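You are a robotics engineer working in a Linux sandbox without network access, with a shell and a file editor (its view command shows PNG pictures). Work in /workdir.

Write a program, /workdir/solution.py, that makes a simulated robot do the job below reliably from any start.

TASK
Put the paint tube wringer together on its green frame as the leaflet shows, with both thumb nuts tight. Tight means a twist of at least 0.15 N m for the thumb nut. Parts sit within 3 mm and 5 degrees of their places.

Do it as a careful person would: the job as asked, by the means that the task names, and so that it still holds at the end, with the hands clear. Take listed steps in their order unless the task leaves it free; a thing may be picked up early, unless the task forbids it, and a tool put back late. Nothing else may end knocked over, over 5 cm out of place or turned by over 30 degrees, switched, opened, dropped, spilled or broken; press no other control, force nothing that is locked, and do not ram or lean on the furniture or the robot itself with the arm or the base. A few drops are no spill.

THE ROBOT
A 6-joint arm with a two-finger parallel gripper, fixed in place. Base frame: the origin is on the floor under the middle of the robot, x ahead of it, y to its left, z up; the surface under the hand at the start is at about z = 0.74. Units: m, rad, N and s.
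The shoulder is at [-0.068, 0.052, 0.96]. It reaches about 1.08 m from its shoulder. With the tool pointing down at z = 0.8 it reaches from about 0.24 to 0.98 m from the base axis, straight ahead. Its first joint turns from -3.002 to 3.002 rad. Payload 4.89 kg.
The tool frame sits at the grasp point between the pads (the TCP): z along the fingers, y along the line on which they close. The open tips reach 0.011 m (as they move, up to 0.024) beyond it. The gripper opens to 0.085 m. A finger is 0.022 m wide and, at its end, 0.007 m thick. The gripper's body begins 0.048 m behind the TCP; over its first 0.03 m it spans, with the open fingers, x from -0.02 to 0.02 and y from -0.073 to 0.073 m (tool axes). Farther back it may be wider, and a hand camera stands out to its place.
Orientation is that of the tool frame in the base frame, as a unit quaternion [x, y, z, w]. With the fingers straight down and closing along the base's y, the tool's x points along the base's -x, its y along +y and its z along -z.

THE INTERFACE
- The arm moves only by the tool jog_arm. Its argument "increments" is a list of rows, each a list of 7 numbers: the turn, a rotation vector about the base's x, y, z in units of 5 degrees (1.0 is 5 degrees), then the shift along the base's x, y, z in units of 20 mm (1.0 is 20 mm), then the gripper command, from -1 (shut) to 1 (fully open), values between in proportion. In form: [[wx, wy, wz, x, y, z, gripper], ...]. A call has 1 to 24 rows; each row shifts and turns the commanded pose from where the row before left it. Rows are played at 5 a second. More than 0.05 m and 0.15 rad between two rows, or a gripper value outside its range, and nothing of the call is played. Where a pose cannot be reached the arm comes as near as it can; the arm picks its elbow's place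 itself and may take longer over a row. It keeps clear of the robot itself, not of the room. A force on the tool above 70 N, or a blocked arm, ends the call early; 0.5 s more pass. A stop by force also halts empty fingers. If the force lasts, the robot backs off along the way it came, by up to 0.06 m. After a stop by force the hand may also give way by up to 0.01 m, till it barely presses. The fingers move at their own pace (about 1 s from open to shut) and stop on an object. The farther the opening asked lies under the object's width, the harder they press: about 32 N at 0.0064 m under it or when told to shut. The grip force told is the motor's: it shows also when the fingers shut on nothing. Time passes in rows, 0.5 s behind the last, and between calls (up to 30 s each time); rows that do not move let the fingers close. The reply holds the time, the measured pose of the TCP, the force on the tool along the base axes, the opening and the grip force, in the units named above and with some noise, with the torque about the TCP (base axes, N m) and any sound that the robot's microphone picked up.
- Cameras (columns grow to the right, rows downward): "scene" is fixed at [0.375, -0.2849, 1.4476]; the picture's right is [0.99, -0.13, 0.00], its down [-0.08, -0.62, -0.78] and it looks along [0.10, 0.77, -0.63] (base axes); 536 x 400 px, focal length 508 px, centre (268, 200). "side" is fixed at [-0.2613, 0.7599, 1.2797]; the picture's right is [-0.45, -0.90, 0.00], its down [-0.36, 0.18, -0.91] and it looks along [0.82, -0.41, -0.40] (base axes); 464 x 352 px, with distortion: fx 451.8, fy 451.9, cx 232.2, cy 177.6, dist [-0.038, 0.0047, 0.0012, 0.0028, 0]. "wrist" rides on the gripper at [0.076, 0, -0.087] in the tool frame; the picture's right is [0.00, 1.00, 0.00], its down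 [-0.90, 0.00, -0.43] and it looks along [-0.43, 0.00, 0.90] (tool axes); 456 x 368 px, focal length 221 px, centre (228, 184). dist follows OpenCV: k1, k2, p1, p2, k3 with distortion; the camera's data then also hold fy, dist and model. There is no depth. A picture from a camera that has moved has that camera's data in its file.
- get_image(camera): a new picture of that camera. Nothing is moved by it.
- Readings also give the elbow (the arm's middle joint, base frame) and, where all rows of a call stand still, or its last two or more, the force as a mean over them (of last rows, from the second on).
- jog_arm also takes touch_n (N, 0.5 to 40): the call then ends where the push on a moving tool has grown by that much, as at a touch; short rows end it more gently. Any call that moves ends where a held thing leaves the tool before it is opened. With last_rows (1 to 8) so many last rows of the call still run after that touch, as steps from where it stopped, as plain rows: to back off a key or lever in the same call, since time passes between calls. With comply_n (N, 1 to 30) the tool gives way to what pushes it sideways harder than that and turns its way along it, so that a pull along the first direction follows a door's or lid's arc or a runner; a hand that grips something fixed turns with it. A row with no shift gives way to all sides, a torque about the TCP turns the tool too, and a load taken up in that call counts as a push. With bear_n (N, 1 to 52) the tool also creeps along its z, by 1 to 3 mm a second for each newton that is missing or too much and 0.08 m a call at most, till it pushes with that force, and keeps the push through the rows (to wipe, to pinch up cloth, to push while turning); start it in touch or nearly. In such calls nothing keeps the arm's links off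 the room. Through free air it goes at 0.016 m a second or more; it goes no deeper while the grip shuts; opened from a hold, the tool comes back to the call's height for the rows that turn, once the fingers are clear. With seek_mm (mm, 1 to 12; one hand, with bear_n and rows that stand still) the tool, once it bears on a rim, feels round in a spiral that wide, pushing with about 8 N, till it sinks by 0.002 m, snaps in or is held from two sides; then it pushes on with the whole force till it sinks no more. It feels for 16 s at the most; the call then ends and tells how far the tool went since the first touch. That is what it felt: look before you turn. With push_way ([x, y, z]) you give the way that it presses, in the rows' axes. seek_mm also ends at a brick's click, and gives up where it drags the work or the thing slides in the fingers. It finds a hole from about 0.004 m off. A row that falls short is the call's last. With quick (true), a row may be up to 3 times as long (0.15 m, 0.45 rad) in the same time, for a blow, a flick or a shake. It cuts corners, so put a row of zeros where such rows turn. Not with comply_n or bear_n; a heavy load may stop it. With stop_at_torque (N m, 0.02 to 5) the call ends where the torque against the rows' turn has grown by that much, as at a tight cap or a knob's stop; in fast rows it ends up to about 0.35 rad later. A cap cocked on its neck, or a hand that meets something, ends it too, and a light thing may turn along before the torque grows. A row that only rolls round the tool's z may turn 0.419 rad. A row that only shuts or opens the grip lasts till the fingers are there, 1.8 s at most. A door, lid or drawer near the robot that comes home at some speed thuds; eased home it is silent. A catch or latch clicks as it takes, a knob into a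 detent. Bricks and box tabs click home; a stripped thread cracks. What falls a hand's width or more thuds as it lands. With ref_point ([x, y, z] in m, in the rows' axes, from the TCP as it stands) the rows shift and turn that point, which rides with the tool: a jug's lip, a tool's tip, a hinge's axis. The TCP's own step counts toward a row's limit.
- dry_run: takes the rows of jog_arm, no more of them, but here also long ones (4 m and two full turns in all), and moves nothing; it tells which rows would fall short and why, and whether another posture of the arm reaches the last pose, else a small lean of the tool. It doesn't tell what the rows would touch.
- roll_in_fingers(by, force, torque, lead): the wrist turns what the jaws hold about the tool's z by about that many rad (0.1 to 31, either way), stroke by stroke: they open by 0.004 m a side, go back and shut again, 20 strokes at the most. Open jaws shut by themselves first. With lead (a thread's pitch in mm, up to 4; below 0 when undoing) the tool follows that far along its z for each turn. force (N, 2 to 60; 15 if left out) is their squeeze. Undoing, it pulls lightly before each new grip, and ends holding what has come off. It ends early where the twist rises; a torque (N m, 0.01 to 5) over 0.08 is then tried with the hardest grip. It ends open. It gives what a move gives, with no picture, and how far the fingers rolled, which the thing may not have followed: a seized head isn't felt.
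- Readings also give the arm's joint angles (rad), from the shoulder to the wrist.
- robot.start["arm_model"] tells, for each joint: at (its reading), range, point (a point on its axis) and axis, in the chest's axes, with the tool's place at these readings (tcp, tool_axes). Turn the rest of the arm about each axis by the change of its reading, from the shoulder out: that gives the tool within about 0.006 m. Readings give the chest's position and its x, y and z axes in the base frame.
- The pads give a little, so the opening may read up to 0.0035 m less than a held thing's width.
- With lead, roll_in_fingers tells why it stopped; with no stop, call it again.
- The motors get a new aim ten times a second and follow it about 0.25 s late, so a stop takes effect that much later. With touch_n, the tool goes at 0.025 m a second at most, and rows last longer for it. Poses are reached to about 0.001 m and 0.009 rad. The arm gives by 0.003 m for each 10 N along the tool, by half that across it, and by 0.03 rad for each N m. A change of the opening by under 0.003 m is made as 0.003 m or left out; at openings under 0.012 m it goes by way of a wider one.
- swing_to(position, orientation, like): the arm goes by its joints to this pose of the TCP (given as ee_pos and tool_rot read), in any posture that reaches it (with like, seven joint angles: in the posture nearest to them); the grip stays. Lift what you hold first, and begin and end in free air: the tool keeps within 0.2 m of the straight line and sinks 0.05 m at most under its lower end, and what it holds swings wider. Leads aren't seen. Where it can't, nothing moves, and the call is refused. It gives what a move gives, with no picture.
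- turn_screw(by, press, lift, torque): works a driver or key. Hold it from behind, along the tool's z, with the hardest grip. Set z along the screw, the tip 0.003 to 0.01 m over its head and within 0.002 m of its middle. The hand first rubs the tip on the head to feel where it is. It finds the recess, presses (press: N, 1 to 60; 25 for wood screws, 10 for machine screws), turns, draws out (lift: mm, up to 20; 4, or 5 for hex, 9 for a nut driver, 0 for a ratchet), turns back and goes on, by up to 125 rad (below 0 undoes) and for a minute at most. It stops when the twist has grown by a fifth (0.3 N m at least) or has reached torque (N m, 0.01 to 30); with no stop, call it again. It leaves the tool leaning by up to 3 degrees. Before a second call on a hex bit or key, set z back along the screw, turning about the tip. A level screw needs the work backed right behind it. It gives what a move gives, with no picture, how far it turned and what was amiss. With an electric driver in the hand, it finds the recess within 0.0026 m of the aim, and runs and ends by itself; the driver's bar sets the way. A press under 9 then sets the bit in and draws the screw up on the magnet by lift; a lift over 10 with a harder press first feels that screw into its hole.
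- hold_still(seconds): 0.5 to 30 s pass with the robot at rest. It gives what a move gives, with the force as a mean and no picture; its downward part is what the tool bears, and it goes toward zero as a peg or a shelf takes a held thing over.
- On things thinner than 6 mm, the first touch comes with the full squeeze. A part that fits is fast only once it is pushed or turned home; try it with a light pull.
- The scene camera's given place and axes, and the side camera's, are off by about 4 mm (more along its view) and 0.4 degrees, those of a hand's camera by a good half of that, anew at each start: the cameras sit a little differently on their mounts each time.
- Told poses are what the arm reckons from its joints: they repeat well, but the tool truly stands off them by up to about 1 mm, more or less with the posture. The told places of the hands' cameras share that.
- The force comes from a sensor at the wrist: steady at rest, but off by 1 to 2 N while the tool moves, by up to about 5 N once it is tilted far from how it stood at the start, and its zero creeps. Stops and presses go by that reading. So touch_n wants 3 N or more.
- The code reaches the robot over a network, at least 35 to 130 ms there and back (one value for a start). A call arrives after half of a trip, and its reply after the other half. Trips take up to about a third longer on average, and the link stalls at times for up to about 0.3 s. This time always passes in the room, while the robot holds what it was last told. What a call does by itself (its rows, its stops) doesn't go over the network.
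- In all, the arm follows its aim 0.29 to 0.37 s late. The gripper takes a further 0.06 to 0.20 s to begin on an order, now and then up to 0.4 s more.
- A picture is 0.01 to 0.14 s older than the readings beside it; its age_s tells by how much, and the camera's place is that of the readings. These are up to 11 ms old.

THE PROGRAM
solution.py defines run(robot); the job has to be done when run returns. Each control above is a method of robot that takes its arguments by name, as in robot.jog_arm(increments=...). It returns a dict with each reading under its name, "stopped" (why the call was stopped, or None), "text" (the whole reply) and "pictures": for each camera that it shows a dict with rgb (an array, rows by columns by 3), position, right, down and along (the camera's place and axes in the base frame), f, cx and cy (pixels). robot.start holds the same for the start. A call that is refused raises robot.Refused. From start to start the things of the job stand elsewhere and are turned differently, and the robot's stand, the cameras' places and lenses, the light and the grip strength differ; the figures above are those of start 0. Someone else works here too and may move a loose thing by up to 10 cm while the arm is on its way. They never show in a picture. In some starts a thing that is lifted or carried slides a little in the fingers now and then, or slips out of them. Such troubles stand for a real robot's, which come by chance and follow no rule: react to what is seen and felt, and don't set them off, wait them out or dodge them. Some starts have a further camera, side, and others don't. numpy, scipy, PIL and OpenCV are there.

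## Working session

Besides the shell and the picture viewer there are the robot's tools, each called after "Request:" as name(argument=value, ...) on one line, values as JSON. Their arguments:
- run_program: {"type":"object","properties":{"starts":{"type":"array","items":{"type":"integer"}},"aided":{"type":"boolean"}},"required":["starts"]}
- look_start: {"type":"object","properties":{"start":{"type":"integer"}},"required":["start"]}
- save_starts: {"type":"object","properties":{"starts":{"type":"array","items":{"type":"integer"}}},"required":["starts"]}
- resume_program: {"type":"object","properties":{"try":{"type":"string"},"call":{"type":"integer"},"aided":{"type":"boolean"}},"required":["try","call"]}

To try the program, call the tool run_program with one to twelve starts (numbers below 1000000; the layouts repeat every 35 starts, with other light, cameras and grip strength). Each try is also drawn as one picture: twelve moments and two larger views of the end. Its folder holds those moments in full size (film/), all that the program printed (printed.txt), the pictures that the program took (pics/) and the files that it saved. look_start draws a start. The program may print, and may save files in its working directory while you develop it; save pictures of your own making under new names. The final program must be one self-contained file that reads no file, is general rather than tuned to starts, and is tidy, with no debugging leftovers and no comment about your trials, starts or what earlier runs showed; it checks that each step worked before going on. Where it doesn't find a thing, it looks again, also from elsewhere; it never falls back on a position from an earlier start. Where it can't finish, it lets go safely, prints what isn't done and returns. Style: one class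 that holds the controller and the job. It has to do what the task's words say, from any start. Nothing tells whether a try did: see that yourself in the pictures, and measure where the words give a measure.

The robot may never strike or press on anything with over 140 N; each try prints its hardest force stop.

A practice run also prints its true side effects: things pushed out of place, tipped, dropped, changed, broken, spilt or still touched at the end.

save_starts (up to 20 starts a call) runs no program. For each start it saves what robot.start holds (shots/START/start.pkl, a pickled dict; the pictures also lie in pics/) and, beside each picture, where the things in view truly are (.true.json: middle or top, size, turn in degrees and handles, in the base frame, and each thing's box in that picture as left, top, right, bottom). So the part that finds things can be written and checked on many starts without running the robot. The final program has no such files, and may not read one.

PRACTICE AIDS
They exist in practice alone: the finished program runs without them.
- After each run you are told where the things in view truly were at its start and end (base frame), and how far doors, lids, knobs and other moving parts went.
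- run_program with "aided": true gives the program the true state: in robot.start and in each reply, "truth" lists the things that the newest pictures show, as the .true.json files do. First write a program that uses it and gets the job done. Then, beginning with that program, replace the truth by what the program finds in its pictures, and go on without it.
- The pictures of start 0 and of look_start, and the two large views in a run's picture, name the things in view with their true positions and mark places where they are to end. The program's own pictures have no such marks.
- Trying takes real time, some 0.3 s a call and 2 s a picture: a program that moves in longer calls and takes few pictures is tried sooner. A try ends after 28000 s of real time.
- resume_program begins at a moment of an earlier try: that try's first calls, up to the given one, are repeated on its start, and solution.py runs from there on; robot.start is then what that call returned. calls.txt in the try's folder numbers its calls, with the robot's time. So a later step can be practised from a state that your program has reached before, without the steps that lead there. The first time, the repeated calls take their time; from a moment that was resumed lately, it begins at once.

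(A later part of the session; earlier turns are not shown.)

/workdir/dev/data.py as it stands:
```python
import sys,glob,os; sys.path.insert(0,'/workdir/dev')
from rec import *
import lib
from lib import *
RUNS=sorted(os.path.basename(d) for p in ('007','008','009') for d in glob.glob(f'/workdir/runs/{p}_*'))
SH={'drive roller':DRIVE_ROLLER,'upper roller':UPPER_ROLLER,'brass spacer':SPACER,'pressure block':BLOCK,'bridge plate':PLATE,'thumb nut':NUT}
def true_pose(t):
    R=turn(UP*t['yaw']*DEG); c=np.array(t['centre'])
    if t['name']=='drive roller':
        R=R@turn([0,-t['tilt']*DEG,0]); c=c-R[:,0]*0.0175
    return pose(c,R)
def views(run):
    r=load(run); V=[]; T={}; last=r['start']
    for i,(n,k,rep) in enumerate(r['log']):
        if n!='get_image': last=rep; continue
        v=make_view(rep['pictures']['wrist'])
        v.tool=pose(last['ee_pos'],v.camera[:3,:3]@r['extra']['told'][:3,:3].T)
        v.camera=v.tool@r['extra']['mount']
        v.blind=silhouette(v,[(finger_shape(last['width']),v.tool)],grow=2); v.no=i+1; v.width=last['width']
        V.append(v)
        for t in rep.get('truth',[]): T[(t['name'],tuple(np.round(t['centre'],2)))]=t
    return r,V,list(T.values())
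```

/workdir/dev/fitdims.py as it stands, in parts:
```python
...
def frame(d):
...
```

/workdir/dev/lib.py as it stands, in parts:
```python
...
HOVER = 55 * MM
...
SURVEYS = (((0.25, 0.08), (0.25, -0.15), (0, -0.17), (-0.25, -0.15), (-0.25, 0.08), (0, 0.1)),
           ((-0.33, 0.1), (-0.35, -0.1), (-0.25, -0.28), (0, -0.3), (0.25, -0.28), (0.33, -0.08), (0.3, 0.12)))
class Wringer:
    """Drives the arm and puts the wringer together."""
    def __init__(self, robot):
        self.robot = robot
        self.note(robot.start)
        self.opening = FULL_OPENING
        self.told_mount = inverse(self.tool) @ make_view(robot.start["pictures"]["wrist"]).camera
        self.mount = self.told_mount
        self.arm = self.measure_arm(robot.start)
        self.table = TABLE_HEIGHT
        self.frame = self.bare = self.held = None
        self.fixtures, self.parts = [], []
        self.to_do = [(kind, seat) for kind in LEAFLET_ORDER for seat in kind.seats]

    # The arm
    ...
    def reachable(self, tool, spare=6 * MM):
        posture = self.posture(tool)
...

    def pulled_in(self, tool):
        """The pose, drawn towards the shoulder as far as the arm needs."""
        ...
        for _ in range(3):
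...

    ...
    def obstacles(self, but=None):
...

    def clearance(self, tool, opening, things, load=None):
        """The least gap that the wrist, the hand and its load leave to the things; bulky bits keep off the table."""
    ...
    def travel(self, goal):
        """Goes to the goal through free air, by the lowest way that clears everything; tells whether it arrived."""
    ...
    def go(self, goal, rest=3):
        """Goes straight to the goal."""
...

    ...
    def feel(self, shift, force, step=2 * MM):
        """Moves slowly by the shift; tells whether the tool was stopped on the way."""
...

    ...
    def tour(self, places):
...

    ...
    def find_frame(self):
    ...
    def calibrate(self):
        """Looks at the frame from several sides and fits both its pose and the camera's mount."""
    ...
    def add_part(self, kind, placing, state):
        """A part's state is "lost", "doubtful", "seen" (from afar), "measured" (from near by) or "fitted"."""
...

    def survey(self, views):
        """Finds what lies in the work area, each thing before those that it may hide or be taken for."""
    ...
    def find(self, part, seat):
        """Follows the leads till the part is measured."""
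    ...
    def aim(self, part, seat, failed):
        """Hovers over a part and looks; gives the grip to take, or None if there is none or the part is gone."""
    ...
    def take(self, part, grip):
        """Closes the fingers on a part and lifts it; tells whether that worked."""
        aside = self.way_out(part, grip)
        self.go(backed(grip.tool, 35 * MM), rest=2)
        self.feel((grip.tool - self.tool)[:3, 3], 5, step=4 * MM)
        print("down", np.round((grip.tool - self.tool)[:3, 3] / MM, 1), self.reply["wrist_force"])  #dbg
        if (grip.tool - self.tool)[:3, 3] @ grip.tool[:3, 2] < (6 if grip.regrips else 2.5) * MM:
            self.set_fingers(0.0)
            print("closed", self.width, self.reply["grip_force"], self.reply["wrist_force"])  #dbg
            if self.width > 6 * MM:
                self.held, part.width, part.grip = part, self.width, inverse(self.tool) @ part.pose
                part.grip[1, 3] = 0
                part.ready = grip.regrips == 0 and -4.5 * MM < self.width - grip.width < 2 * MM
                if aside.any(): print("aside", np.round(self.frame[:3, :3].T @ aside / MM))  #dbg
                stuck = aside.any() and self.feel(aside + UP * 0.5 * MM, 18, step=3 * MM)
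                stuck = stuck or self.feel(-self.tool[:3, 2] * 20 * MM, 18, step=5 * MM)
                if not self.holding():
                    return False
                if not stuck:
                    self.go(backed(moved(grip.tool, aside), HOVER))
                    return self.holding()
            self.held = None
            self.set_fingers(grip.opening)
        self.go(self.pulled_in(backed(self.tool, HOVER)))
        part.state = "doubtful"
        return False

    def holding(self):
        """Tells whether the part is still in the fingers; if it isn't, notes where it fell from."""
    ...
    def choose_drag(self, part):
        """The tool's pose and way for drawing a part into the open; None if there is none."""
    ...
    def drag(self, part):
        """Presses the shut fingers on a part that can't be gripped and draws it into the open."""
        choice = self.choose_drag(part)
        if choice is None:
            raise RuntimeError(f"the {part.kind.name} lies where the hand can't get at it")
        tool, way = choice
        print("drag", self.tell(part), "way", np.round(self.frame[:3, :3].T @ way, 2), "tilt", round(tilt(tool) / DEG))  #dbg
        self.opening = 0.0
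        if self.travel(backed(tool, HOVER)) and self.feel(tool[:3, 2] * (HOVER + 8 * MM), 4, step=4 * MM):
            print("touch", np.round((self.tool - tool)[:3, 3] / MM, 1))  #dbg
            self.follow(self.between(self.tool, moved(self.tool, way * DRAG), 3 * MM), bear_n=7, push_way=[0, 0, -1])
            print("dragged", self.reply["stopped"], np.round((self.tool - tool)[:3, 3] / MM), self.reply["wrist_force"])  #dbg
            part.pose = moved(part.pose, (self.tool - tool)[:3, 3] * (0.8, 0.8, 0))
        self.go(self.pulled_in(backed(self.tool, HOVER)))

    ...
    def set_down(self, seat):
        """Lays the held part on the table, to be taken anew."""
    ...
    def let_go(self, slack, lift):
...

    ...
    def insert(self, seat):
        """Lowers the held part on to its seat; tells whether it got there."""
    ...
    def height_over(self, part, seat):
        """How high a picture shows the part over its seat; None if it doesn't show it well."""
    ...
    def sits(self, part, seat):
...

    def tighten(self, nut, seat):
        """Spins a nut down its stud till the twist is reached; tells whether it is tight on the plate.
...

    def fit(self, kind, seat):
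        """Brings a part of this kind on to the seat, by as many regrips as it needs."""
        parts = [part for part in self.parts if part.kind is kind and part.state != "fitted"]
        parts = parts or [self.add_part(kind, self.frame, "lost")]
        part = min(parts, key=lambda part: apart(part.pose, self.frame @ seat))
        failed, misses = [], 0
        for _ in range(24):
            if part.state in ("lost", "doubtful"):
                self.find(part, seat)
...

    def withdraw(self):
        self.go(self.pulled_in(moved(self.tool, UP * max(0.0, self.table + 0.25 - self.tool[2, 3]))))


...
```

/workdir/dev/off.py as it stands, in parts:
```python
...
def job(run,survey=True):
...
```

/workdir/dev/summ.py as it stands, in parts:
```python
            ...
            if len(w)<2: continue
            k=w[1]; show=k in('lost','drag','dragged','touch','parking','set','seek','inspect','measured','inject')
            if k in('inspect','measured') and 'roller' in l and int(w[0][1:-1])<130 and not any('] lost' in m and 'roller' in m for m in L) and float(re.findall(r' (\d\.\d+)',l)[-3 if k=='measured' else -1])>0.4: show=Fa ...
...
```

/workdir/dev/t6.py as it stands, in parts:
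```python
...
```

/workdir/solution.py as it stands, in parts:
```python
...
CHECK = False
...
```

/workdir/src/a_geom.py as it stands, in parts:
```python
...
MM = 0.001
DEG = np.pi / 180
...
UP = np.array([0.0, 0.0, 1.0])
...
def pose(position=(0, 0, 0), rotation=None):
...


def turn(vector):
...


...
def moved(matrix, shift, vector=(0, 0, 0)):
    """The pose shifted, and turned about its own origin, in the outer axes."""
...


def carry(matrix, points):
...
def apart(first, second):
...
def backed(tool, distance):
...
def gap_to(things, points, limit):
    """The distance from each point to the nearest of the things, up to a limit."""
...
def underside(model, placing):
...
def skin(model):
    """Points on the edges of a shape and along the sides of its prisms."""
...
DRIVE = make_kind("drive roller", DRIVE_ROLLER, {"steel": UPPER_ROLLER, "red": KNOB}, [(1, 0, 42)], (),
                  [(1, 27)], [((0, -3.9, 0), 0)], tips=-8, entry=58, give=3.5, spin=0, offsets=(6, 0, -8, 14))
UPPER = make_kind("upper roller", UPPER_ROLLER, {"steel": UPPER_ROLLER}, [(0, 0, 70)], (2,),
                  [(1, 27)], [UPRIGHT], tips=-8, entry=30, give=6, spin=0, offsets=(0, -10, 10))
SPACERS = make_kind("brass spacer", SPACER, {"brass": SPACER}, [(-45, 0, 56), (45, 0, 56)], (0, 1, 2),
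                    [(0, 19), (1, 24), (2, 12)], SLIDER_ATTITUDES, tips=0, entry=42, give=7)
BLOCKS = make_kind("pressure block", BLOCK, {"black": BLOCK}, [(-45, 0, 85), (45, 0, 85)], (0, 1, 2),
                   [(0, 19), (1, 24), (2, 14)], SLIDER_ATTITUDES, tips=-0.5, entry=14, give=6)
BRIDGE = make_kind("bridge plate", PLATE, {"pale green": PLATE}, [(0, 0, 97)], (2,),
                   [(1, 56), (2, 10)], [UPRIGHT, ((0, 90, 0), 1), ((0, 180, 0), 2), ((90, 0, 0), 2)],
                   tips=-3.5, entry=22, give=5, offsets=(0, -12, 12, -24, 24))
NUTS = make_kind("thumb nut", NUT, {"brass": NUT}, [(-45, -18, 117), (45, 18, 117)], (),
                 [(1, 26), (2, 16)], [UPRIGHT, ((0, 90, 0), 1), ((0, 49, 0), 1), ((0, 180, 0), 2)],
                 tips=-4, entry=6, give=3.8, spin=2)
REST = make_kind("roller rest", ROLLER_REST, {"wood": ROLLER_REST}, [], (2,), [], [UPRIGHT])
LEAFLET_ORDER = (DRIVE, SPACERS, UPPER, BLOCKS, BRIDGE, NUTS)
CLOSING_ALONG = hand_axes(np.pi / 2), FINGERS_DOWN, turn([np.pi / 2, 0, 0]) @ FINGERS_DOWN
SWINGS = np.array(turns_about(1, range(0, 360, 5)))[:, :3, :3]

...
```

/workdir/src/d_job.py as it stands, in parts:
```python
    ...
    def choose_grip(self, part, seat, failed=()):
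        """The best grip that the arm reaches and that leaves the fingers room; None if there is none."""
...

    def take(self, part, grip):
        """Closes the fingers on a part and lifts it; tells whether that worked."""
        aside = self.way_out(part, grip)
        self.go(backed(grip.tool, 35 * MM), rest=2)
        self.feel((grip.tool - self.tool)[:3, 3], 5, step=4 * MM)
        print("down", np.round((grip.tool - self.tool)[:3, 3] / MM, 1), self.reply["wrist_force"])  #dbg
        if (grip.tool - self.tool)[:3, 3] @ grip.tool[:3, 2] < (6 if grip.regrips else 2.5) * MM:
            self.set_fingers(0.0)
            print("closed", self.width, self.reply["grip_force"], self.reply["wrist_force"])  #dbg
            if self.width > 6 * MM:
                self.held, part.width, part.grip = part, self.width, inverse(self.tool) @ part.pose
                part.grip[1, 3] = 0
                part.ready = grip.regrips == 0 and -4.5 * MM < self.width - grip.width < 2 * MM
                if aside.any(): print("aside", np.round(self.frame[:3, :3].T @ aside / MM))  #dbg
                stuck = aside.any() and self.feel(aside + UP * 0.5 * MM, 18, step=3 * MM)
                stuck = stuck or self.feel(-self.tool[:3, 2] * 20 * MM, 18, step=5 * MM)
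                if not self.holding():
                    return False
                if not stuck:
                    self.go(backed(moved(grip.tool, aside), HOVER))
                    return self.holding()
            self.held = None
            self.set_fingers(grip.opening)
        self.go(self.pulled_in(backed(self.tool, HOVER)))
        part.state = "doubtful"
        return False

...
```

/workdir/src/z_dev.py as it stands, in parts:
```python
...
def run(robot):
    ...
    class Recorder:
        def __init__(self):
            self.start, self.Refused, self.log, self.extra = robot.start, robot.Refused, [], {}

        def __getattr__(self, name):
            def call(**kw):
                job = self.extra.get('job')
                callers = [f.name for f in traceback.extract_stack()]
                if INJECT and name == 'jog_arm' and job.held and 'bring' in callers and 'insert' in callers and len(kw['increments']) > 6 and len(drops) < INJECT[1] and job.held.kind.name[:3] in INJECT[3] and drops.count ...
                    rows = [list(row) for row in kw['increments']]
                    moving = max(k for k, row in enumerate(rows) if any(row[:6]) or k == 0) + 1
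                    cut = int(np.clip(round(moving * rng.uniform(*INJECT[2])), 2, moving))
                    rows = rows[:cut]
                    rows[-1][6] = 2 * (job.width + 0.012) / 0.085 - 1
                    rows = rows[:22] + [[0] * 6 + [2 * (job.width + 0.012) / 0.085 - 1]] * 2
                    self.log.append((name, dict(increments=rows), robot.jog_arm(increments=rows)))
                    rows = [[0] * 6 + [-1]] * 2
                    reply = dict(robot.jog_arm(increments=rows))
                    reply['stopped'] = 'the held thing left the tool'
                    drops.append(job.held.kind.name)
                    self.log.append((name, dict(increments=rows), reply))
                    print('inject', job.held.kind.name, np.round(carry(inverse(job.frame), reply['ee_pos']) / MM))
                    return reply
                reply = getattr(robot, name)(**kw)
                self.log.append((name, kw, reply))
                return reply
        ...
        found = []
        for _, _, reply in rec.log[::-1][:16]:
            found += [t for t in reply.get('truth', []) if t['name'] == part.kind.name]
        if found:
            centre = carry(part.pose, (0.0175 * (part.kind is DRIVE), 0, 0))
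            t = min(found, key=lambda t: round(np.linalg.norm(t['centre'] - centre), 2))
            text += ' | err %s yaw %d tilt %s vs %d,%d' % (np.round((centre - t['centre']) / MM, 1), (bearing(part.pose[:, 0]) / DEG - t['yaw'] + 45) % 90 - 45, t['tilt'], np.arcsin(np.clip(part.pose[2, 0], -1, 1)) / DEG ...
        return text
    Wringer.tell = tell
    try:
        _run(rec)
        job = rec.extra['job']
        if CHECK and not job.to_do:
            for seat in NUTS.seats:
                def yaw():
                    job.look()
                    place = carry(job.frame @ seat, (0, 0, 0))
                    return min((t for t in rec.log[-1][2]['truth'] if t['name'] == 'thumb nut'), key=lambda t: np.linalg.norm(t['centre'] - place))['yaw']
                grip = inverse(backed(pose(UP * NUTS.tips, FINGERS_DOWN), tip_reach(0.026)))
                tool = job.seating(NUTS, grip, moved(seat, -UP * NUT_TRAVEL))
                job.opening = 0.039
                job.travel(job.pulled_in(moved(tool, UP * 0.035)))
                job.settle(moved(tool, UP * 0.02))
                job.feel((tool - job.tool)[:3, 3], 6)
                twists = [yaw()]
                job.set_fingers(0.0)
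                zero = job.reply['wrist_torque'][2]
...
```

```bash
cd /workdir/dev; python3 summ.py 026 v | cut -c1-200; grep -h aside ../runs/026*/notes.txt; for d in ../runs/02[56]*; do echo "$(basename $d) $(grep '\] closed' $d/notes.txt | tail -1 | awk '{print $4}') $(grep '\] roll' $d/notes.txt | awk '{printf "%.0f%s ", $3,($6=="None"?"":"*")}')"; done
```

```text
== 026_start125 grips 15 parks 2 inspects 12 lost 3 drags 0 | dri-0.2 bra-0.9 bra-1.3 upp0.0 pre-1.3 pre-1.3 bri0.5 thu0.2 thu-0.9 ['[414] cpu 334']
   [44] parking 0 -4 1
   [46] set down 3.7
   [72] sight drive roller 0.41 [0.4 0.1 0. ] 0
   [89] grip brass spacer 90 tilt 12 regrips 1 gap 12.1 width 0.019
   [104] inspect brass spacer [-76. 120. 6.] 0.0
   [118] inspect brass spacer [-115. 67. 6.] 0.59
   [118] measured brass spacer [-114.7 67. 5.1] x[-0.99 -0.13 -0. ] z[0. 0. 1.] measured | err [ 0.3 0.6 -1.1] yaw 0 tilt 0 vs 0,0 0.59 0.0 0.0
   [202] height upper roller [0.36 0.51 0.49] [-0.4 4.7 5.9]
   [210] grip pressure block 80 tilt 0 regrips 1 gap 7.1 width 0.024
   [217] parking 0 0 1
   [219] set down 0.3
   [229] inspect pressure block [-168. -179. 7.] 0.57
   [229] measured pressure block [-168.1 -179.7 6.6] x[-0.99 -0.15 0. ] z[0. 0. 1.] measured | err [ 0.1 -0.1 -0.6] yaw 0 tilt 0 vs 0,0 0.57 0.0 0.0
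   [238] lost pressure block [-100.2 -80. 7. ]
   [253] inspect pressure block [-125. -112. 6.] 0.57
   [253] measured pressure block [-125.1 -113.9 6.2] x[1. 0.09 0. ] z[0. 0. 1.] measured | err [ 0.1 0.1 -0.9] yaw 0 tilt 0 vs 0,0 0.57 0.0 0.0
   [348] lost thumb nut [125.2 47.8 8. ]
   [363] inspect thumb nut [125. 48. 6.] 0.61
   [363] measured thumb nut [125.2 48.6 7.2] x[-0.75 -0.66 -0. ] z[-0. -0. 1.] measured | err [-0. 0.1 -0.9] yaw 34 tilt 0 vs 0,0 0.61 0.0 0.0
   [370] lost thumb nut [125.5 49.3 8. ]
   [385] inspect thumb nut [125. 49. 6.] 0.61
   [385] measured thumb nut [125.4 48.8 7.1] x[-0.61 -0.79 -0. ] z[-0. -0. 1.] measured | err [-0.7 0.2 -1. ] yaw -43 tilt 0 vs 0,0 0.61 0.0 0.0
   [413] height thumb nut [0.6 0.43 0.38] [-1.8 1. 7.1]
== 026_start126 grips 10 parks 1 inspects 4 lost 0 drags 0 | dri0.1 bra-0.4 bra-0.5 upp0.1 pre-0.4 pre-0.5 bri0.7 thu5.8 thu-0.2 thu-0.6 ['[272] cpu 178']
   [36] sight drive roller 0.39 [-0.9 -0. -0. ] 0
   [52] height drive roller [0.51 0.45 0.41] [-2. 2.9 4.5]
   [52] grip brass spacer 113 tilt 32 regrips 1 gap 6.8 width 0.019
   [59] parking 0 30 1
   [61] set down -0.2
   [71] inspect brass spacer [ -0. -132. 8.] 0.49
   [71] measured brass spacer [ -0.4 -132.2 5.9] x[-0.58 0.81 0. ] z[0. 0. 1.] measured | err [-0.4 -0.6 -0.2] yaw 0 tilt 0 vs 0,0 0.49 0.0 0.0
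   [140] height upper roller [0.43 0.52 0.51] [0.3 2.1 6. ]
   [221] insert thumb nut 0 short 5.8 [-0. -0.8] [0.3, 1.2, -0.7] [0.01, 0.06, 0.0]
   [222] seek stopped in row 6: it sank and bears again, or is held from two sides; the commanded pose is now the measured one [-0.0007, 0.0009, -0.0059]
   [226] height thumb nut [0.69 0.5 0.3 ] [-1.7 0. 6.6]
   [242] inspect thumb nut [-199. -9. 8.] 0.54
   [242] measured thumb nut [-199.3 -9.3 7.3] x[ 0.84 -0.54 -0. ] z[ 0. -0. 1.] measured | err [ 0.4 -0.6 -0.8] yaw -34 tilt 0 vs 0,0 0.54 0.0 0.0
== 026_start129 grips 9 parks 0 inspects 2 lost 0 drags 0 | dri0.7 bra0.3 bra-0.2 upp-0.8 pre-0.3 pre-0.2 bri0.4 thu-0.3 thu0.0 ['[228] cpu 116']
== 026_start131 grips 10 parks 1 inspects 4 lost 0 drags 0 | dri0.3 bra-0.7 bra-0.2 upp-0.4 pre-0.7 pre-1.0 bri0.5 thu-0.4 thu-0.8 ['[267] cpu 186']
   [124] height upper roller [0.43 0.51 0.52] [-0.3 4.5 5.8]
   [134] sight pressure block 0.41 [ 1.2 -0.8 0. ] 5
   [214] grip thumb nut 83 tilt 10 regrips 1 gap 9.2 width 0.026000000000000002
   [221] parking 0 10 1
   [223] set down 0.2
   [233] inspect thumb nut [ 145. -155. 8.] 0.57
   [233] measured thumb nut [ 145.3 -154.2 7.3] x[0.63 0.78 0. ] z[0. 0. 1.] measured | err [ 0.5 0.7 -1.2] yaw -16 tilt 0 vs 0,0 0.57 0.0 0.0
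== 026_start133 grips 10 parks 1 inspects 5 lost 0 drags 0 | dri0.8 bra-0.2 bra-0.4 upp-0.0 pre-0.6 pre10.6 pre-0.4 bri0.4 thu-0.5 thu-0.5 ['[283] cpu 178']
   [54] sight brass spacer 0.0 [0. 0. 0.] 0
   [62] inspect brass spacer [-188. 32. 6.] 0.0
   [76] inspect brass spacer [-138. 96. 6.] 0.62
   [76] measured brass spacer [-136. 96.2 5.9] x[-0.15 0.99 0. ] z[0. 0. 1.] measured | err [ 0.5 -0.1 -0. ] yaw 0 tilt 0 vs 0,0 0.62 0.0 0.0
   [93] grip brass spacer 80 tilt 10 regrips 1 gap 13.3 width 0.019
   [100] parking 0 10 1
   [102] set down -0.3
   [112] inspect brass spacer [-192. -108. 6.] 0.54
   [112] measured brass spacer [-191.7 -107.7 5.6] x[-0.91 0.41 0. ] z[0. 0. 1.] measured | err [ 0.1 -0.4 -0.3] yaw 0 tilt 0 vs 0,0 0.54 0.0 0.0
   [202] insert pressure block 0 short 10.6 [0.5 1. ] [-3.6, -3.1, 2.0] [-0.03, 0.07, 0.02]
   [203] seek stopped in row 6: it sank and bears again, or is held from two sides; the commanded pose is now the measured one [-0.0005, -0.0004, -0.0109]
   [271] height thumb nut [0.71 0.5 0.41] [-1.8 -0. 6.8]
   [282] height thumb nut [0.84 0.63 0.37] [-1.6 -0.2 7.1]
== 026_start135 grips 11 parks 2 inspects 6 lost 0 drags 0 | dri0.8 bra-0.7 bra-1.0 upp0.3 pre-0.1 pre-1.2 bri0.4 thu5.9 thu0.0 thu-0.3 ['[298] cpu 200']
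   [34] grip drive roller 100 tilt 21 regrips 1 gap 6.9 width 0.027
   [41] parking 0 21 1
   [43] set down -0.1
   [136] grip pressure block 98 tilt 11 regrips 1 gap 7.3 width 0.024
   [143] parking 0 5 1
   [145] set down 0.5
   [155] inspect pressure block [ 215. -155. 9.] 0.63
   [155] measured pressure block [ 215.7 -155.7 7. ] x[-0.2 -0.98 0. ] z[0. 0. 1.] measured | err [-0.2 -0.2 -0.4] yaw 0 tilt 0 vs 0,0 0.63 0.0 0.0
   [224] insert thumb nut 0 short 5.9 [ 0.5 -0.2] [-0.8, 0.7, 0.5] [-0.11, -0.07, 0.0]
   [225] seek stopped in row 6: it sank and bears again, or is held from two sides; the commanded pose is now the measured one [-0.0004, 0.0, -0.0001]
   [239] sight thumb nut 0.0 [0. 0. 0.] 0
   [247] inspect thumb nut [-168. -142. 8.] 0.0
   [261] inspect thumb nut [-248. -187. 6.] 0.62
   [261] measured thumb nut [-250.9 -183.7 7.4] x[ 0.43 -0.9 -0. ] z[ 0. -0. 1.] measured | err [ 0.1 0.3 -0.9] yaw -44 tilt 0 vs 0,0 0.62 0.0 0.0
   [297] height thumb nut [0.78 0.72 0.36] [-1.9 -0.6 7.2]
== 026_start136 grips 10 parks 1 inspects 5 lost 0 drags 0 | dri0.4 bra-0.3 bra-0.6 upp-0.0 pre-0.7 pre-0.5 bri0.4 thu-0.1 thu-0.0 ['[262] cpu 250']
   [107] parking 0 12 1
   [109] set down 1.2
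   [135] sight upper roller 0.38 [ 0.5 -0.4 0. ] 0
   [149] height upper roller [0.47 0.53 0.56] [0.4 2.8 6.3]
== 026_start137 grips 9 parks 0 inspects 5 lost 0 drags 0 | dri0.0 bra-0.1 bra-0.2 upp-0.6 pre-0.2 pre-0.2 bri0.3 thu-0.1 thu0.1 ['[273] cpu 175']
   [74] sight brass spacer 0.0 [0. 0. 0.] 0
   [82] inspect brass spacer [-234. 3. 6.] 0.0
   [96] inspect brass spacer [-389. 159. 11.] 0.28
   [104] inspect brass spacer [-194. -42. 6.] 0.59
   [104] measured brass spacer [-195.5 -39.5 5.9] x[-0.04 1. 0. ] z[0. 0. 1.] measured | err [0.2 0.4 0.2] yaw 0 tilt 0 vs 0,0 0.59 0.0 0.0
   [203] grip thumb nut 51 tilt 5 regrips 0 gap 2.5 width 0.026000000000000002
   [259] height thumb nut [0.67 0.51 0.37] [-1.6 0.4 7.1]
   [272] height thumb nut [0.63 0.57 0.35] [-1.8 -0.3 7.1]
== 026_start155 grips 9 parks 0 inspects 2 lost 0 drags 0 | dri0.6 bra0.9 bra1.0 upp0.6 pre-0.6 pre-0.5 bri0.5 thu-0.1 thu-0.1 ['[226] cpu 124']
   [97] sight upper roller 0.41 [-0.1 0.1 -0. ] 0
   [225] height thumb nut [0.62 0.41 0.35] [-1.8 1.7 7. ]
[100] aside [  0. -24.   0.]
025_start109 38.5 18 16 4* 18 16 4* 
025_start111 26.9 18 16 8* 18 16 4* 
025_start113 24.8 18 16 4* 18 16 4* 
025_start114 29.0 18 16 4* 18 16 4* 
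025_start118 39.8 18 16 4* 18 16 4* 
025_start119 26.9 18 16 4* 18 16 4* 
025_start120 40.3 
025_start121 34.7 18 16 4* 18 16 4* 
025_start123 28.5 18 16 4* 18 16 4* 
026_start125 38.4 18 16 4* 18 16 4* 
026_start126 35.6 18 16 4* 18 16 4* 
026_start129 25.8 18 16 4* 18 16 4* 
026_start131 20.7 18 16 8* 18 16 13 14 0* 
026_start133 35.8 18 16 4* 18 16 4* 
026_start135 42.9 18 16 4* 18 16 4* 
026_start136 20.5 18 16 4* 18 16 8* 
026_start137 29.8 18 16 4* 18 16 4* 
026_start155 27.3 18 16 4* 18 16 4* 
```

```bash
cd /workdir && cp -r src old/src_v2 && python3 - <<'E'
def sub(p,old,new,n=1):
    s=open(p).read(); assert s.count(old)==n,(p,old,s.count(old)); open(p,'w').write(s.replace(old,new))
a='src/a_geom.py'; c='src/c_ctrl.py'; d='src/d_job.py'
sub(a,'''LEAFLET_ORDER = (DRIVE, SPACERS, UPPER, BLOCKS, BRIDGE, NUTS)
''','''LEAFLET_ORDER = (DRIVE, SPACERS, UPPER, BLOCKS, BRIDGE, NUTS)
STEPS = [(kind, seat) for kind in LEAFLET_ORDER for seat in kind.seats]
''')
sub(c,'''        self.fixtures, self.parts = [], []
        self.to_do = [(kind, seat) for kind in LEAFLET_ORDER for seat in kind.seats]
''','''        self.fixtures, self.parts, self.done = [], [], []
''')
s=open(d).read()
old=s[s.index("    def fit(self, kind"):s.index("    def withdraw(self")]
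new='''    def fit(self, part, seat):
        """Brings a part on to its seat, by as many regrips as it needs; tells whether it got there."""
        kind, failed, misses, refusals = part.kind, [], 0, 0
        for _ in range(24):
            if part.state in ("lost", "doubtful"):
                self.find(part, seat)
            if self.sits(part, seat):
                if kind is not NUTS or self.tighten(part, seat):
                    return True
                part.state, refusals = "doubtful", refusals + 1
            elif (grip := self.aim(part, seat, failed) if misses < 3 else None) is None:
                if part.state == "measured":
                    if not self.drag(part):
                        break
                    misses = 0
                part.state = "doubtful"
            elif not self.take(part, grip):
                failed.append(grip.tool)
                misses += part.state != "lost"
            elif part.ready and self.insert(seat):
                self.let_go(9 * MM, kind.entry + 0.03)
                part.pose, part.free = self.frame @ seat, False
                if (self.height_over(part, seat) or 0.0) < 2.5 * MM:
                    part.state = "measured"
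            elif self.holding():
                refusals += part.ready
                self.set_down(seat)
            if refusals >= 3:
                break
        return False

    def lay_aside(self, part, seat):
        """Takes a part off the frame, if the hand can get at it, and lays it on the table."""
        failed = []
        for _ in range(6):
            if part.state != "measured":
                self.find(part, seat)
            if underside(part.kind.shape, part.pose) < self.table + 5 * MM:
                return
            grip = self.aim(part, seat, failed)
            if grip is None:
                if part.state == "measured":
                    return
            elif self.take(part, grip):
                self.set_down(seat)
            else:
                failed.append(grip.tool)

    def clear_frame(self, stray, seat):
        """Takes the fitted parts off again, the last first, and with them a part that has gone astray."""
        order, self.done = [(stray, seat)] + self.done[::-1], []
        print("clear", stray.kind.name)  #dbg
        for part, place in order * 2:
            self.lay_aside(part, place)

    def assemble(self):
        """Finds the frame and the parts, then fits them in the leaflet's order."""
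        self.finds = []  #dbg
        self.find_frame()
        self.survey(self.calibrate() + self.tour(SURVEYS[0]))
        setbacks = 0
        while len(self.done) < len(STEPS):
            kind, seat = STEPS[len(self.done)]
            parts = [part for part in self.parts if part.kind is kind and part.state != "fitted"]
            parts = parts or [self.add_part(kind, self.frame, "lost")]
            part = min(parts, key=lambda part: apart(part.pose, self.frame @ seat))
            if self.fit(part, seat):
                part.state = "fitted"
                self.done.append((part, seat))
            elif setbacks < 2 and not any(other.kind is NUTS for other, _ in self.done):
                setbacks += 1
                self.clear_frame(part, seat)
            else:
                raise RuntimeError(f"the {kind.name} wouldn't go on to its seat")

    def give_up(self, trouble):
        """Lets go of what the hand holds, as low as it can, and tells what isn't done."""
        print(f"Not done, as {trouble}:", ", ".join(kind.name for kind, _ in STEPS[len(self.done):]))
        if self.holding():
            try:
                self.set_down(self.held.kind.seats[0])
            except RuntimeError:
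                self.feel(-UP * (self.tool[2, 3] - self.table), 4, step=4 * MM)
                self.let_go(9 * MM, HOVER)

'''
open(d,'w').write(s.replace(old,new))
sub(d,'''        """Presses the shut fingers on a part that can't be gripped and draws it into the open."""
        choice = self.choose_drag(part)
        if choice is None:
            raise RuntimeError(f"the {part.kind.name} lies where the hand can't get at it")
''','''        """Presses the shut fingers on a part and draws it into the open; tells whether the frame let them."""
        choice = self.choose_drag(part)
        if choice is None:
            if apart(part.pose, self.frame) > 0.13:
                raise RuntimeError(f"the {part.kind.name} lies where the hand can't get at it")
            return False
''')
sub(d,'''        self.go(self.pulled_in(backed(self.tool, HOVER)))

    # Laying down''','''        self.go(self.pulled_in(backed(self.tool, HOVER)))
        return True

    # Laying down''')
z='src/z_dev.py'
sub(z,"if CHECK and not job.to_do:","if CHECK and len(job.done) == 9:")
sub(z,'''                reply = getattr(robot, name)(**kw)
''','''                if SPOT and name == 'jog_arm' and job.held and 'bring' in callers and 'insert' in callers and not self.busy and len(job.done) in SPOT and len(job.done) not in drops:
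                    self.busy = True
                    drops.append(len(job.done))
                    spot = np.array(SPOT[len(job.done)], float) * (1, rng.choice((-1, 1)), 1) + rng.uniform(-1, 1, 3) * (12, 3, 0)
                    job.travel(pose(carry(job.frame, spot * MM), job.tool[:3, :3]))
                    for value in (2 * (job.width + 0.012) / 0.085 - 1, -1):
                        rows = [[0] * 6 + [value]] * 2
                        reply = dict(robot.jog_arm(increments=rows))
                        self.log.append((name, dict(increments=rows), reply))
                    reply['stopped'] = 'the held thing left the tool'
                    print('inject', job.held.kind.name, np.round(spot))
                    self.busy = False
                    return reply
                reply = getattr(robot, name)(**kw)
''')
sub(z,"            self.start, self.Refused, self.log, self.extra = robot.start, robot.Refused, [], {}\n","            self.start, self.Refused, self.log, self.extra, self.busy = robot.start, robot.Refused, [], {}, False\n")
sub(z,"    Wringer.tell = tell\n","""    Wringer.tell = tell
    if NOWAY:
        plain_way, skipped = Wringer.way_out, []
        def way_out(self, part, grip):
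            shift = plain_way(self, part, grip)
            if shift.any() and not skipped:
                skipped.append(1)
                return shift * 0
            return shift
        Wringer.way_out = way_out
""")
E
cat > build.sh <<'E'
cd /workdir
cat src/a_geom.py src/b_view.py src/c_ctrl.py src/d_job.py > dev/lib.py
(cat dev/lib.py; echo "INJECT = ${1:-None}"; echo "CHECK = ${2:-False}"; echo "SPOT = ${3:-None}"; echo "NOWAY = ${4:-False}"; cat src/z_dev.py) > solution.py
python3 -c "import solution"
E
sed -i 's/j\.to_do/STEPS/' dev/t3.py dev/t6.py; sed -i "s/'measured','inject')/'measured','inject','clear','aside')/" dev/summ.py
sh build.sh None False None True; grep -n to_do src/*.py
```

```text
(no output)
```

Request:
run_program(starts=[120,155], aided=true)

```text
start 120: the program ran to its end; ended at 1873 s after 687 calls; force stops 0; side effects: none; picture: runs/027_start120/film.png
truly, at the start (base frame, m): drive roller middle [0.338, -0.534, 0.757], turned 108.0 degrees; upper roller middle [0.566, -0.527, 0.754], turned 10.0 degrees; brass spacer middle [0.701, -0.411, 0.746], turned -161.0 degrees; pressure block middle [0.396, -0.267, 0.747], turned -80.0 degrees; brass spacer middle [0.428, -0.511, 0.746], turned -172.0 degrees; pressure block middle [0.707, -0.273, 0.747], turned 109.0 degrees; bridge plate middle [0.535, -0.3, 0.745], turned -117.0 degrees; thumb nut middle [0.571, -0.134, 0.748], turned -157.0 degrees; thumb nut middle [0.768, -0.224, 0.748], turned 127.0 degrees; knurled knob middle [0.505, 0.09, 0.748], turned -90.0 degrees; wheel disc middle [0.66, 0.17, 0.773], turned -90.0 degrees; teal colour block middle [0.515, -0.02, 0.748], turned -84.0 degrees; red colour block middle [0.6, -0.02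, 0.748], turned -84.0 degrees; three-armed pointer middle [0.511, 0.255, 0.747], turned 90.0 degrees; pink colour block middle [0.685, -0.02, 0.748], turned -97.0 degrees; yellow colour block middle [0.77, -0.02, 0.748], turned -87.0 degrees
truly, at the end (base frame, m): drive roller middle [0.62, -0.459, 0.782], turned -90.0 degrees; upper roller middle [0.62, -0.44, 0.81], turned -90.0 degrees; brass spacer middle [0.62, -0.485, 0.796], turned -90.0 degrees; pressure block middle [0.62, -0.485, 0.825], turned -90.0 degrees; brass spacer middle [0.62, -0.395, 0.796], turned 89.0 degrees; pressure block middle [0.62, -0.395, 0.825], turned 90.0 degrees; bridge plate middle [0.62, -0.44, 0.838], turned 90.0 degrees; thumb nut middle [0.638, -0.485, 0.851], turned 148.0 degrees; thumb nut middle [0.602, -0.395, 0.851], turned 82.0 degrees; roller rest middle [0.61, -0.64, 0.753], turned -90.0 degrees; leaflet middle [0.887, -0.537, 0.873], turned -77.0 degrees

start 155: the program ran to its end; ended at 2467 s after 847 calls; force stops 0; side effects: none; picture: runs/027_start155/film.png
truly, at the start (base frame, m): drive roller middle [0.338, -0.534, 0.757], turned 108.0 degrees; upper roller middle [0.566, -0.527, 0.754], turned 10.0 degrees; brass spacer middle [0.701, -0.411, 0.746], turned -161.0 degrees; pressure block middle [0.396, -0.267, 0.747], turned -80.0 degrees; brass spacer middle [0.428, -0.511, 0.746], turned -172.0 degrees; pressure block middle [0.707, -0.273, 0.747], turned 109.0 degrees; bridge plate middle [0.535, -0.3, 0.745], turned -117.0 degrees; thumb nut middle [0.571, -0.134, 0.748], turned -157.0 degrees; thumb nut middle [0.768, -0.224, 0.748], turned 127.0 degrees
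truly, at the end (base frame, m): drive roller middle [0.62, -0.458, 0.782], turned -90.0 degrees; upper roller middle [0.62, -0.44, 0.81], turned -90.0 degrees; brass spacer middle [0.62, -0.395, 0.796], turned -90.0 degrees; pressure block middle [0.62, -0.485, 0.825], turned -90.0 degrees; brass spacer middle [0.62, -0.485, 0.796], turned -90.0 degrees; pressure block middle [0.62, -0.395, 0.825], turned 89.0 degrees; bridge plate middle [0.62, -0.44, 0.838], turned 90.0 degrees; thumb nut middle [0.638, -0.485, 0.851], turned 153.0 degrees; thumb nut middle [0.602, -0.395, 0.851], turned 80.0 degrees; roller rest middle [0.61, -0.64, 0.753], turned -90.0 degrees; leaflet middle [0.887, -0.537, 0.873], turned -77.0 degrees
```

```bash
cd /workdir/dev; python3 summ.py 027 | cut -c1-330; for s in 120 155; do grep "\] clear\|\] measured\|\] lost\|\] parking\|\] drag\|\] aside\|\] inspect" ../runs/027_start$s/notes.txt | grep -v "inspect.* 0\.[4-9][0-9]*$" | sed 's/  */ /g; s/ x\[.*| err/ err/; s/ 0.0 0.0$//' | cut -c1-140; echo; done
```

```text
== 027_start120 grips 21 parks 5 inspects 17 lost 0 drags 0 | dri2.0 bra0.4 bra0.8 upp13.6 upp13.5 upp7.6 upp19.1 upp17.9 upp19.0 upp17.9 upp19.9 upp19.2 dri1.0 bra-0.2 bra-0.8 upp0.3 pre-0.4 pre-0.6 bri0.6 thu-0.4 thu-0.5 ['[687] cpu 448']
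== 027_start155 grips 31 parks 10 inspects 25 lost 0 drags 1 | dri1.1 bra45.0 bra2.3 bra2.8 upp13.2 upp13.4 upp15.0 upp17.0 upp18.5 upp18.9 upp19.2 upp17.3 upp18.0 upp18.4 upp18.1 upp18.3 upp18.1 dri0.4 bra-0.6 bra-1.0 upp0.1 pre-0.5 pre-0.7 bri0.4 thu0.0 thu0.1 ['[847] cpu 685']
[35] measured drive roller [ 110.8 -276.6 15.8] err [-0.5 0.4 -0.1] yaw 0 tilt 10 vs 3,3 0.43
[118] measured upper roller [ 87.4 -54. 13.4] err [ 0.4 -0.6 -0.6] yaw 0 tilt 12 vs 0,0 0.46
[167] parking 0 0 1
[179] measured upper roller [ 25.9 -176.5 13.4] err [ 0.1 -0.7 -0.6] yaw 0 tilt 0 vs 0,0 0.45
[219] parking 0 -5 1
[231] measured upper roller [ 24.4 -180.1 13.4] err [-0.5 -0.2 0.3] yaw 0 tilt 11 vs 0,0 0.46
[280] parking 0 -5 1
[284] clear upper roller
[292] measured upper roller [ 24.6 -181. 13.2] err [-0.4 -0.4 0.2] yaw 0 tilt 11 vs 0,0 0.47
[300] inspect brass spacer [45. -0. 56.] 0.07
[321] measured brass spacer [-19.3 -89.5 6. ] err [-0.7 -0.9 -0.1] yaw 0 tilt 180 vs 0,0 0.63
[329] measured brass spacer [-44.9 -0.2 53.4] err [-0.4 -0.5 0.3] yaw 0 tilt 5 vs 0,179 0.67
[345] measured brass spacer [-44.5 0. 52. ] err [-0.1 -0.9 -1.1] yaw 0 tilt 5 vs 0,0 0.7
[361] measured brass spacer [-44.7 0. 53. ] err [-0.1 -0.7 -0. ] yaw 0 tilt 5 vs 0,180 0.65
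[366] aside [-48. 13. 0.]
[377] measured brass spacer [-44.7 -0.4 52.7] err [-0.6 -0.7 -0.3] yaw -1 tilt 5 vs 0,0 0.65
[382] aside [-48. 13. 0.]
[393] measured brass spacer [-44.9 -0.2 53.7] err [-0.4 -0.5 0.7] yaw 0 tilt 5 vs 0,179 0.63
[400] parking 0 -5 1
[412] measured brass spacer [-264.1 36.5 5.7] err [ 0.1 -0.4 -0.4] yaw 0 tilt 0 vs 0,0 0.66
[420] measured drive roller [ 7.5 0.2 48.2] err [-0.1 -1.1 0.3] yaw 0 tilt 37 vs 35,35 0.47
[427] parking 0 -6 1
[440] measured drive roller [ 242.4 -224.8 15.4] err [-0.9 -0.4 -0.5] yaw 0 tilt 10 vs 3,3 0.47
[612] inspect thumb nut [-217. 147. 8.] 0.0
[626] measured thumb nut [-285.4 157. 7.9] err [-0.4 -0.5 -0.1] yaw 36 tilt 0 vs 0,0 0.62

[35] measured drive roller [ 110. -276.7 15.3] err [-0.1 0.8 -0. ] yaw 0 tilt 10 vs 3,3 0.43
[103] measured upper roller [ 87.1 -54.3 13.3] err [ 0.6 -0.4 -0.3] yaw 0 tilt 13 vs 0,0 0.47
[140] parking 0 3 1
[152] measured upper roller [ 21.4 -180.2 13.4] err [-0.2 -0.5 -0.2] yaw 0 tilt 11 vs 0,0 0.48
[169] parking 0 -21 1
[181] measured upper roller [ 24.8 -179.7 13.2] err [-0.7 -0.8 0.7] yaw 0 tilt 11 vs 0,0 0.49
[201] parking 0 -21 1
[213] measured upper roller [ 25. -181.5 13.3] err [-0.5 -0. -0.3] yaw 0 tilt 11 vs 0,0 0.49
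[248] parking 0 3 1
[260] measured upper roller [ 18.9 -180.2 13.4] err [-0.2 0.1 -0.2] yaw 0 tilt 11 vs 0,0 0.43
[288] parking 0 -22 1
[300] measured upper roller [ 24.9 -180.7 13.3] err [ 0.2 -0.9 -0.3] yaw 0 tilt 11 vs 0,0 0.45
[315] parking 0 -21 1
[327] measured upper roller [ 24.7 -180.1 13.2] err [-0.1 -0.8 0.7] yaw 0 tilt 11 vs 0,0 0.49
[364] parking 0 -12 1
[376] measured upper roller [ 24.5 -181.3 13.2] err [-0.3 -0.6 -0.3] yaw 0 tilt 11 vs 0,0 0.47
[408] parking 0 0 1
[412] clear upper roller
[420] measured upper roller [ 25.9 -179.4 13.3] err [-0.4 0. -0.2] yaw 0 tilt 10 vs 0,0 0.46
[428] measured brass spacer [38.9 0. 93. ] err [-0. -0.2 -0.5] yaw 0 tilt 34 vs 33,33 0.51
[435] parking 0 5 1
[447] measured brass spacer [ 168.2 -156.1 5.6] err [-0.3 -0.3 0.1] yaw 0 tilt 0 vs 0,0 0.6
[455] measured brass spacer [-45. 0.2 52.5] err [ 0.3 -0.3 -0.1] yaw 0 tilt 5 vs 0,0 0.71
[460] aside [-36. -0. 0.]
[471] measured brass spacer [-45.1 0. 53.3] err [ 0.1 -0.2 0.7] yaw 0 tilt 5 vs 0,179 0.63
[476] aside [-50. -0. 0.]
[487] measured brass spacer [-44.9 -0.1 53.7] err [-0.1 -0.4 1.1] yaw 0 tilt 5 vs -5,6 0.62
[492] aside [-48. 13. 0.]
[503] measured brass spacer [-44.9 0.1 53. ] err [ 0.2 -0.4 0.5] yaw -1 tilt 5 vs 0,0 0.67
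[508] aside [-48. 13. 0.]
[519] measured brass spacer [-44.9 0.2 53.5] err [ 0.3 -0.4 0.9] yaw 0 tilt 5 vs -6,6 0.63
[536] measured brass spacer [-44.8 0.1 52.2] err [ 0.2 -0.5 -0.3] yaw -1 tilt 5 vs 0,179 0.69
[541] aside [-36. -0. 0.]
[552] measured drive roller [ 6.5 -0.4 57.6] err [-0.3 -0.8 0.3] yaw 0 tilt 34 vs 31,31 0.42
[559] parking 0 -6 1
[572] measured drive roller [-354.5 -196.2 15.3] err [ 0.6 -0.8 -0. ] yaw 0 tilt 10 vs 3,3 0.42
[580] measured brass spacer [-78.9 18.2 10.4] err [ 0.3 -0.4 -0.1] yaw 0 tilt 35 vs 1,141 0.53
[617] measured brass spacer [-76.5 17.8 10.7] err [-0.1 -0.8 0.1] yaw 0 tilt 35 vs 3,142 0.56
[634] measured brass spacer [-71.4 17.3 10.7] err [ 0.4 0. -0.8] yaw 0 tilt 38 vs 1,140 0.53
[650] measured brass spacer [-72.3 25.9 6.6] err [-0. -0.1 1.1] yaw 0 tilt 0 vs 0,179 0.69
[650] drag brass spacer [-72.3 25.9 6.6] err [-0. -0.1 1.1] yaw 0 tilt 0 vs 0,179 way [-0.71 0.71 0. ] tilt 25
[654] dragged None [35. 35. -1.] [-2.2, -1.3, 6.7]
[664] measured brass spacer [-108.9 61.9 5.7] err [ 0.1 -0.5 0.2] yaw 0 tilt 0 vs 0,0 0.69
```

```bash
cd /workdir && python3 - <<'E'
d='src/d_job.py'
s=open(d).read()
old=s[s.index("    def way_out(self"):s.index("    def take(self")]
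new='''    def way_out(self, part, grip):
        """The level shift that draws a gripped part from under what overhangs it; zero if it needs or has none."""
        things, points = self.obstacles(but=part), carry(part.pose, skin(part.kind.shape))
        lift = np.outer(np.arange(0.005, 0.08, 0.005), -grip.tool[:3, 2])

        def gaps(shifts):
            cloud = (points + shifts[:, None]).reshape(-1, 3)
            return np.array([gap_to([thing], cloud, 4 * MM).min() for thing in things])

        least = gaps(np.zeros((1, 3))) - 1.5 * MM
        overhanging = gaps(lift) < np.minimum(least, 1 * MM)
        for length, angle in product((0.012, 0.024, 0.036, 0.05), range(0, 360, 15)) if overhanging.any() else ():
            shifts = np.outer(np.arange(length, 0, -3 * MM), turn(UP * angle * DEG)[:, 0])
            tools = [backed(moved(grip.tool, shifts[0]), back) for back in (0, HOVER)]
            if (all(self.reachable(tool, 2 * MM) and self.clearance(tool, grip.width, things) > 0 for tool in tools)
                    and all(gaps(shifts) > least)
                    and all(gaps(shifts[0] + lift) > np.where(overhanging, 3 * MM, least))):
                return shifts[0]
        return np.zeros(3)

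'''
open(d,'w').write(s.replace(old,new))
E
sh build.sh None False "{1:(0,16,135),2:(0,16,135),4:(0,22,140),5:(0,22,140),7:(0,36,150)}" False; cd dev; cat > t7.py <<'E'
from off import *
lib.print=lambda *a,**k:None
j,r,V=job('025_start120')
for kind,seat in STEPS[:4]:
    parts=[p for p in j.parts if p.kind is kind and p.state!='fitted']
    part=min(parts,key=lambda p:apart(p.pose,j.frame@seat))
    g=j.choose_grip(part,seat); print(kind.name,np.round(j.frame[:3,:3].T@j.way_out(part,g)/MM))
    if kind is not UPPER: part.pose=j.frame@seat; part.state='fitted'
    if kind is SPACERS:
        part.pose=j.frame@moved(seat,(0,0,-.003),(0,5*DEG,0)); part.free=True
        g=j.choose_grip(part,seat); print(' in slot',np.round(j.frame[:3,:3].T@j.way_out(part,g)/MM)); part.pose=j.frame@seat
E
time python3 t7.py
```

```text
drive roller [0. 0. 0.]
brass spacer [0. 0. 0.]
 in slot [0. 0. 0.]
brass spacer [0. 0. 0.]
 in slot [0. 0. 0.]
upper roller [ -6. -23.   0.]
real	0m10.765s
user	0m8.693s
sys	0m2.780s
```

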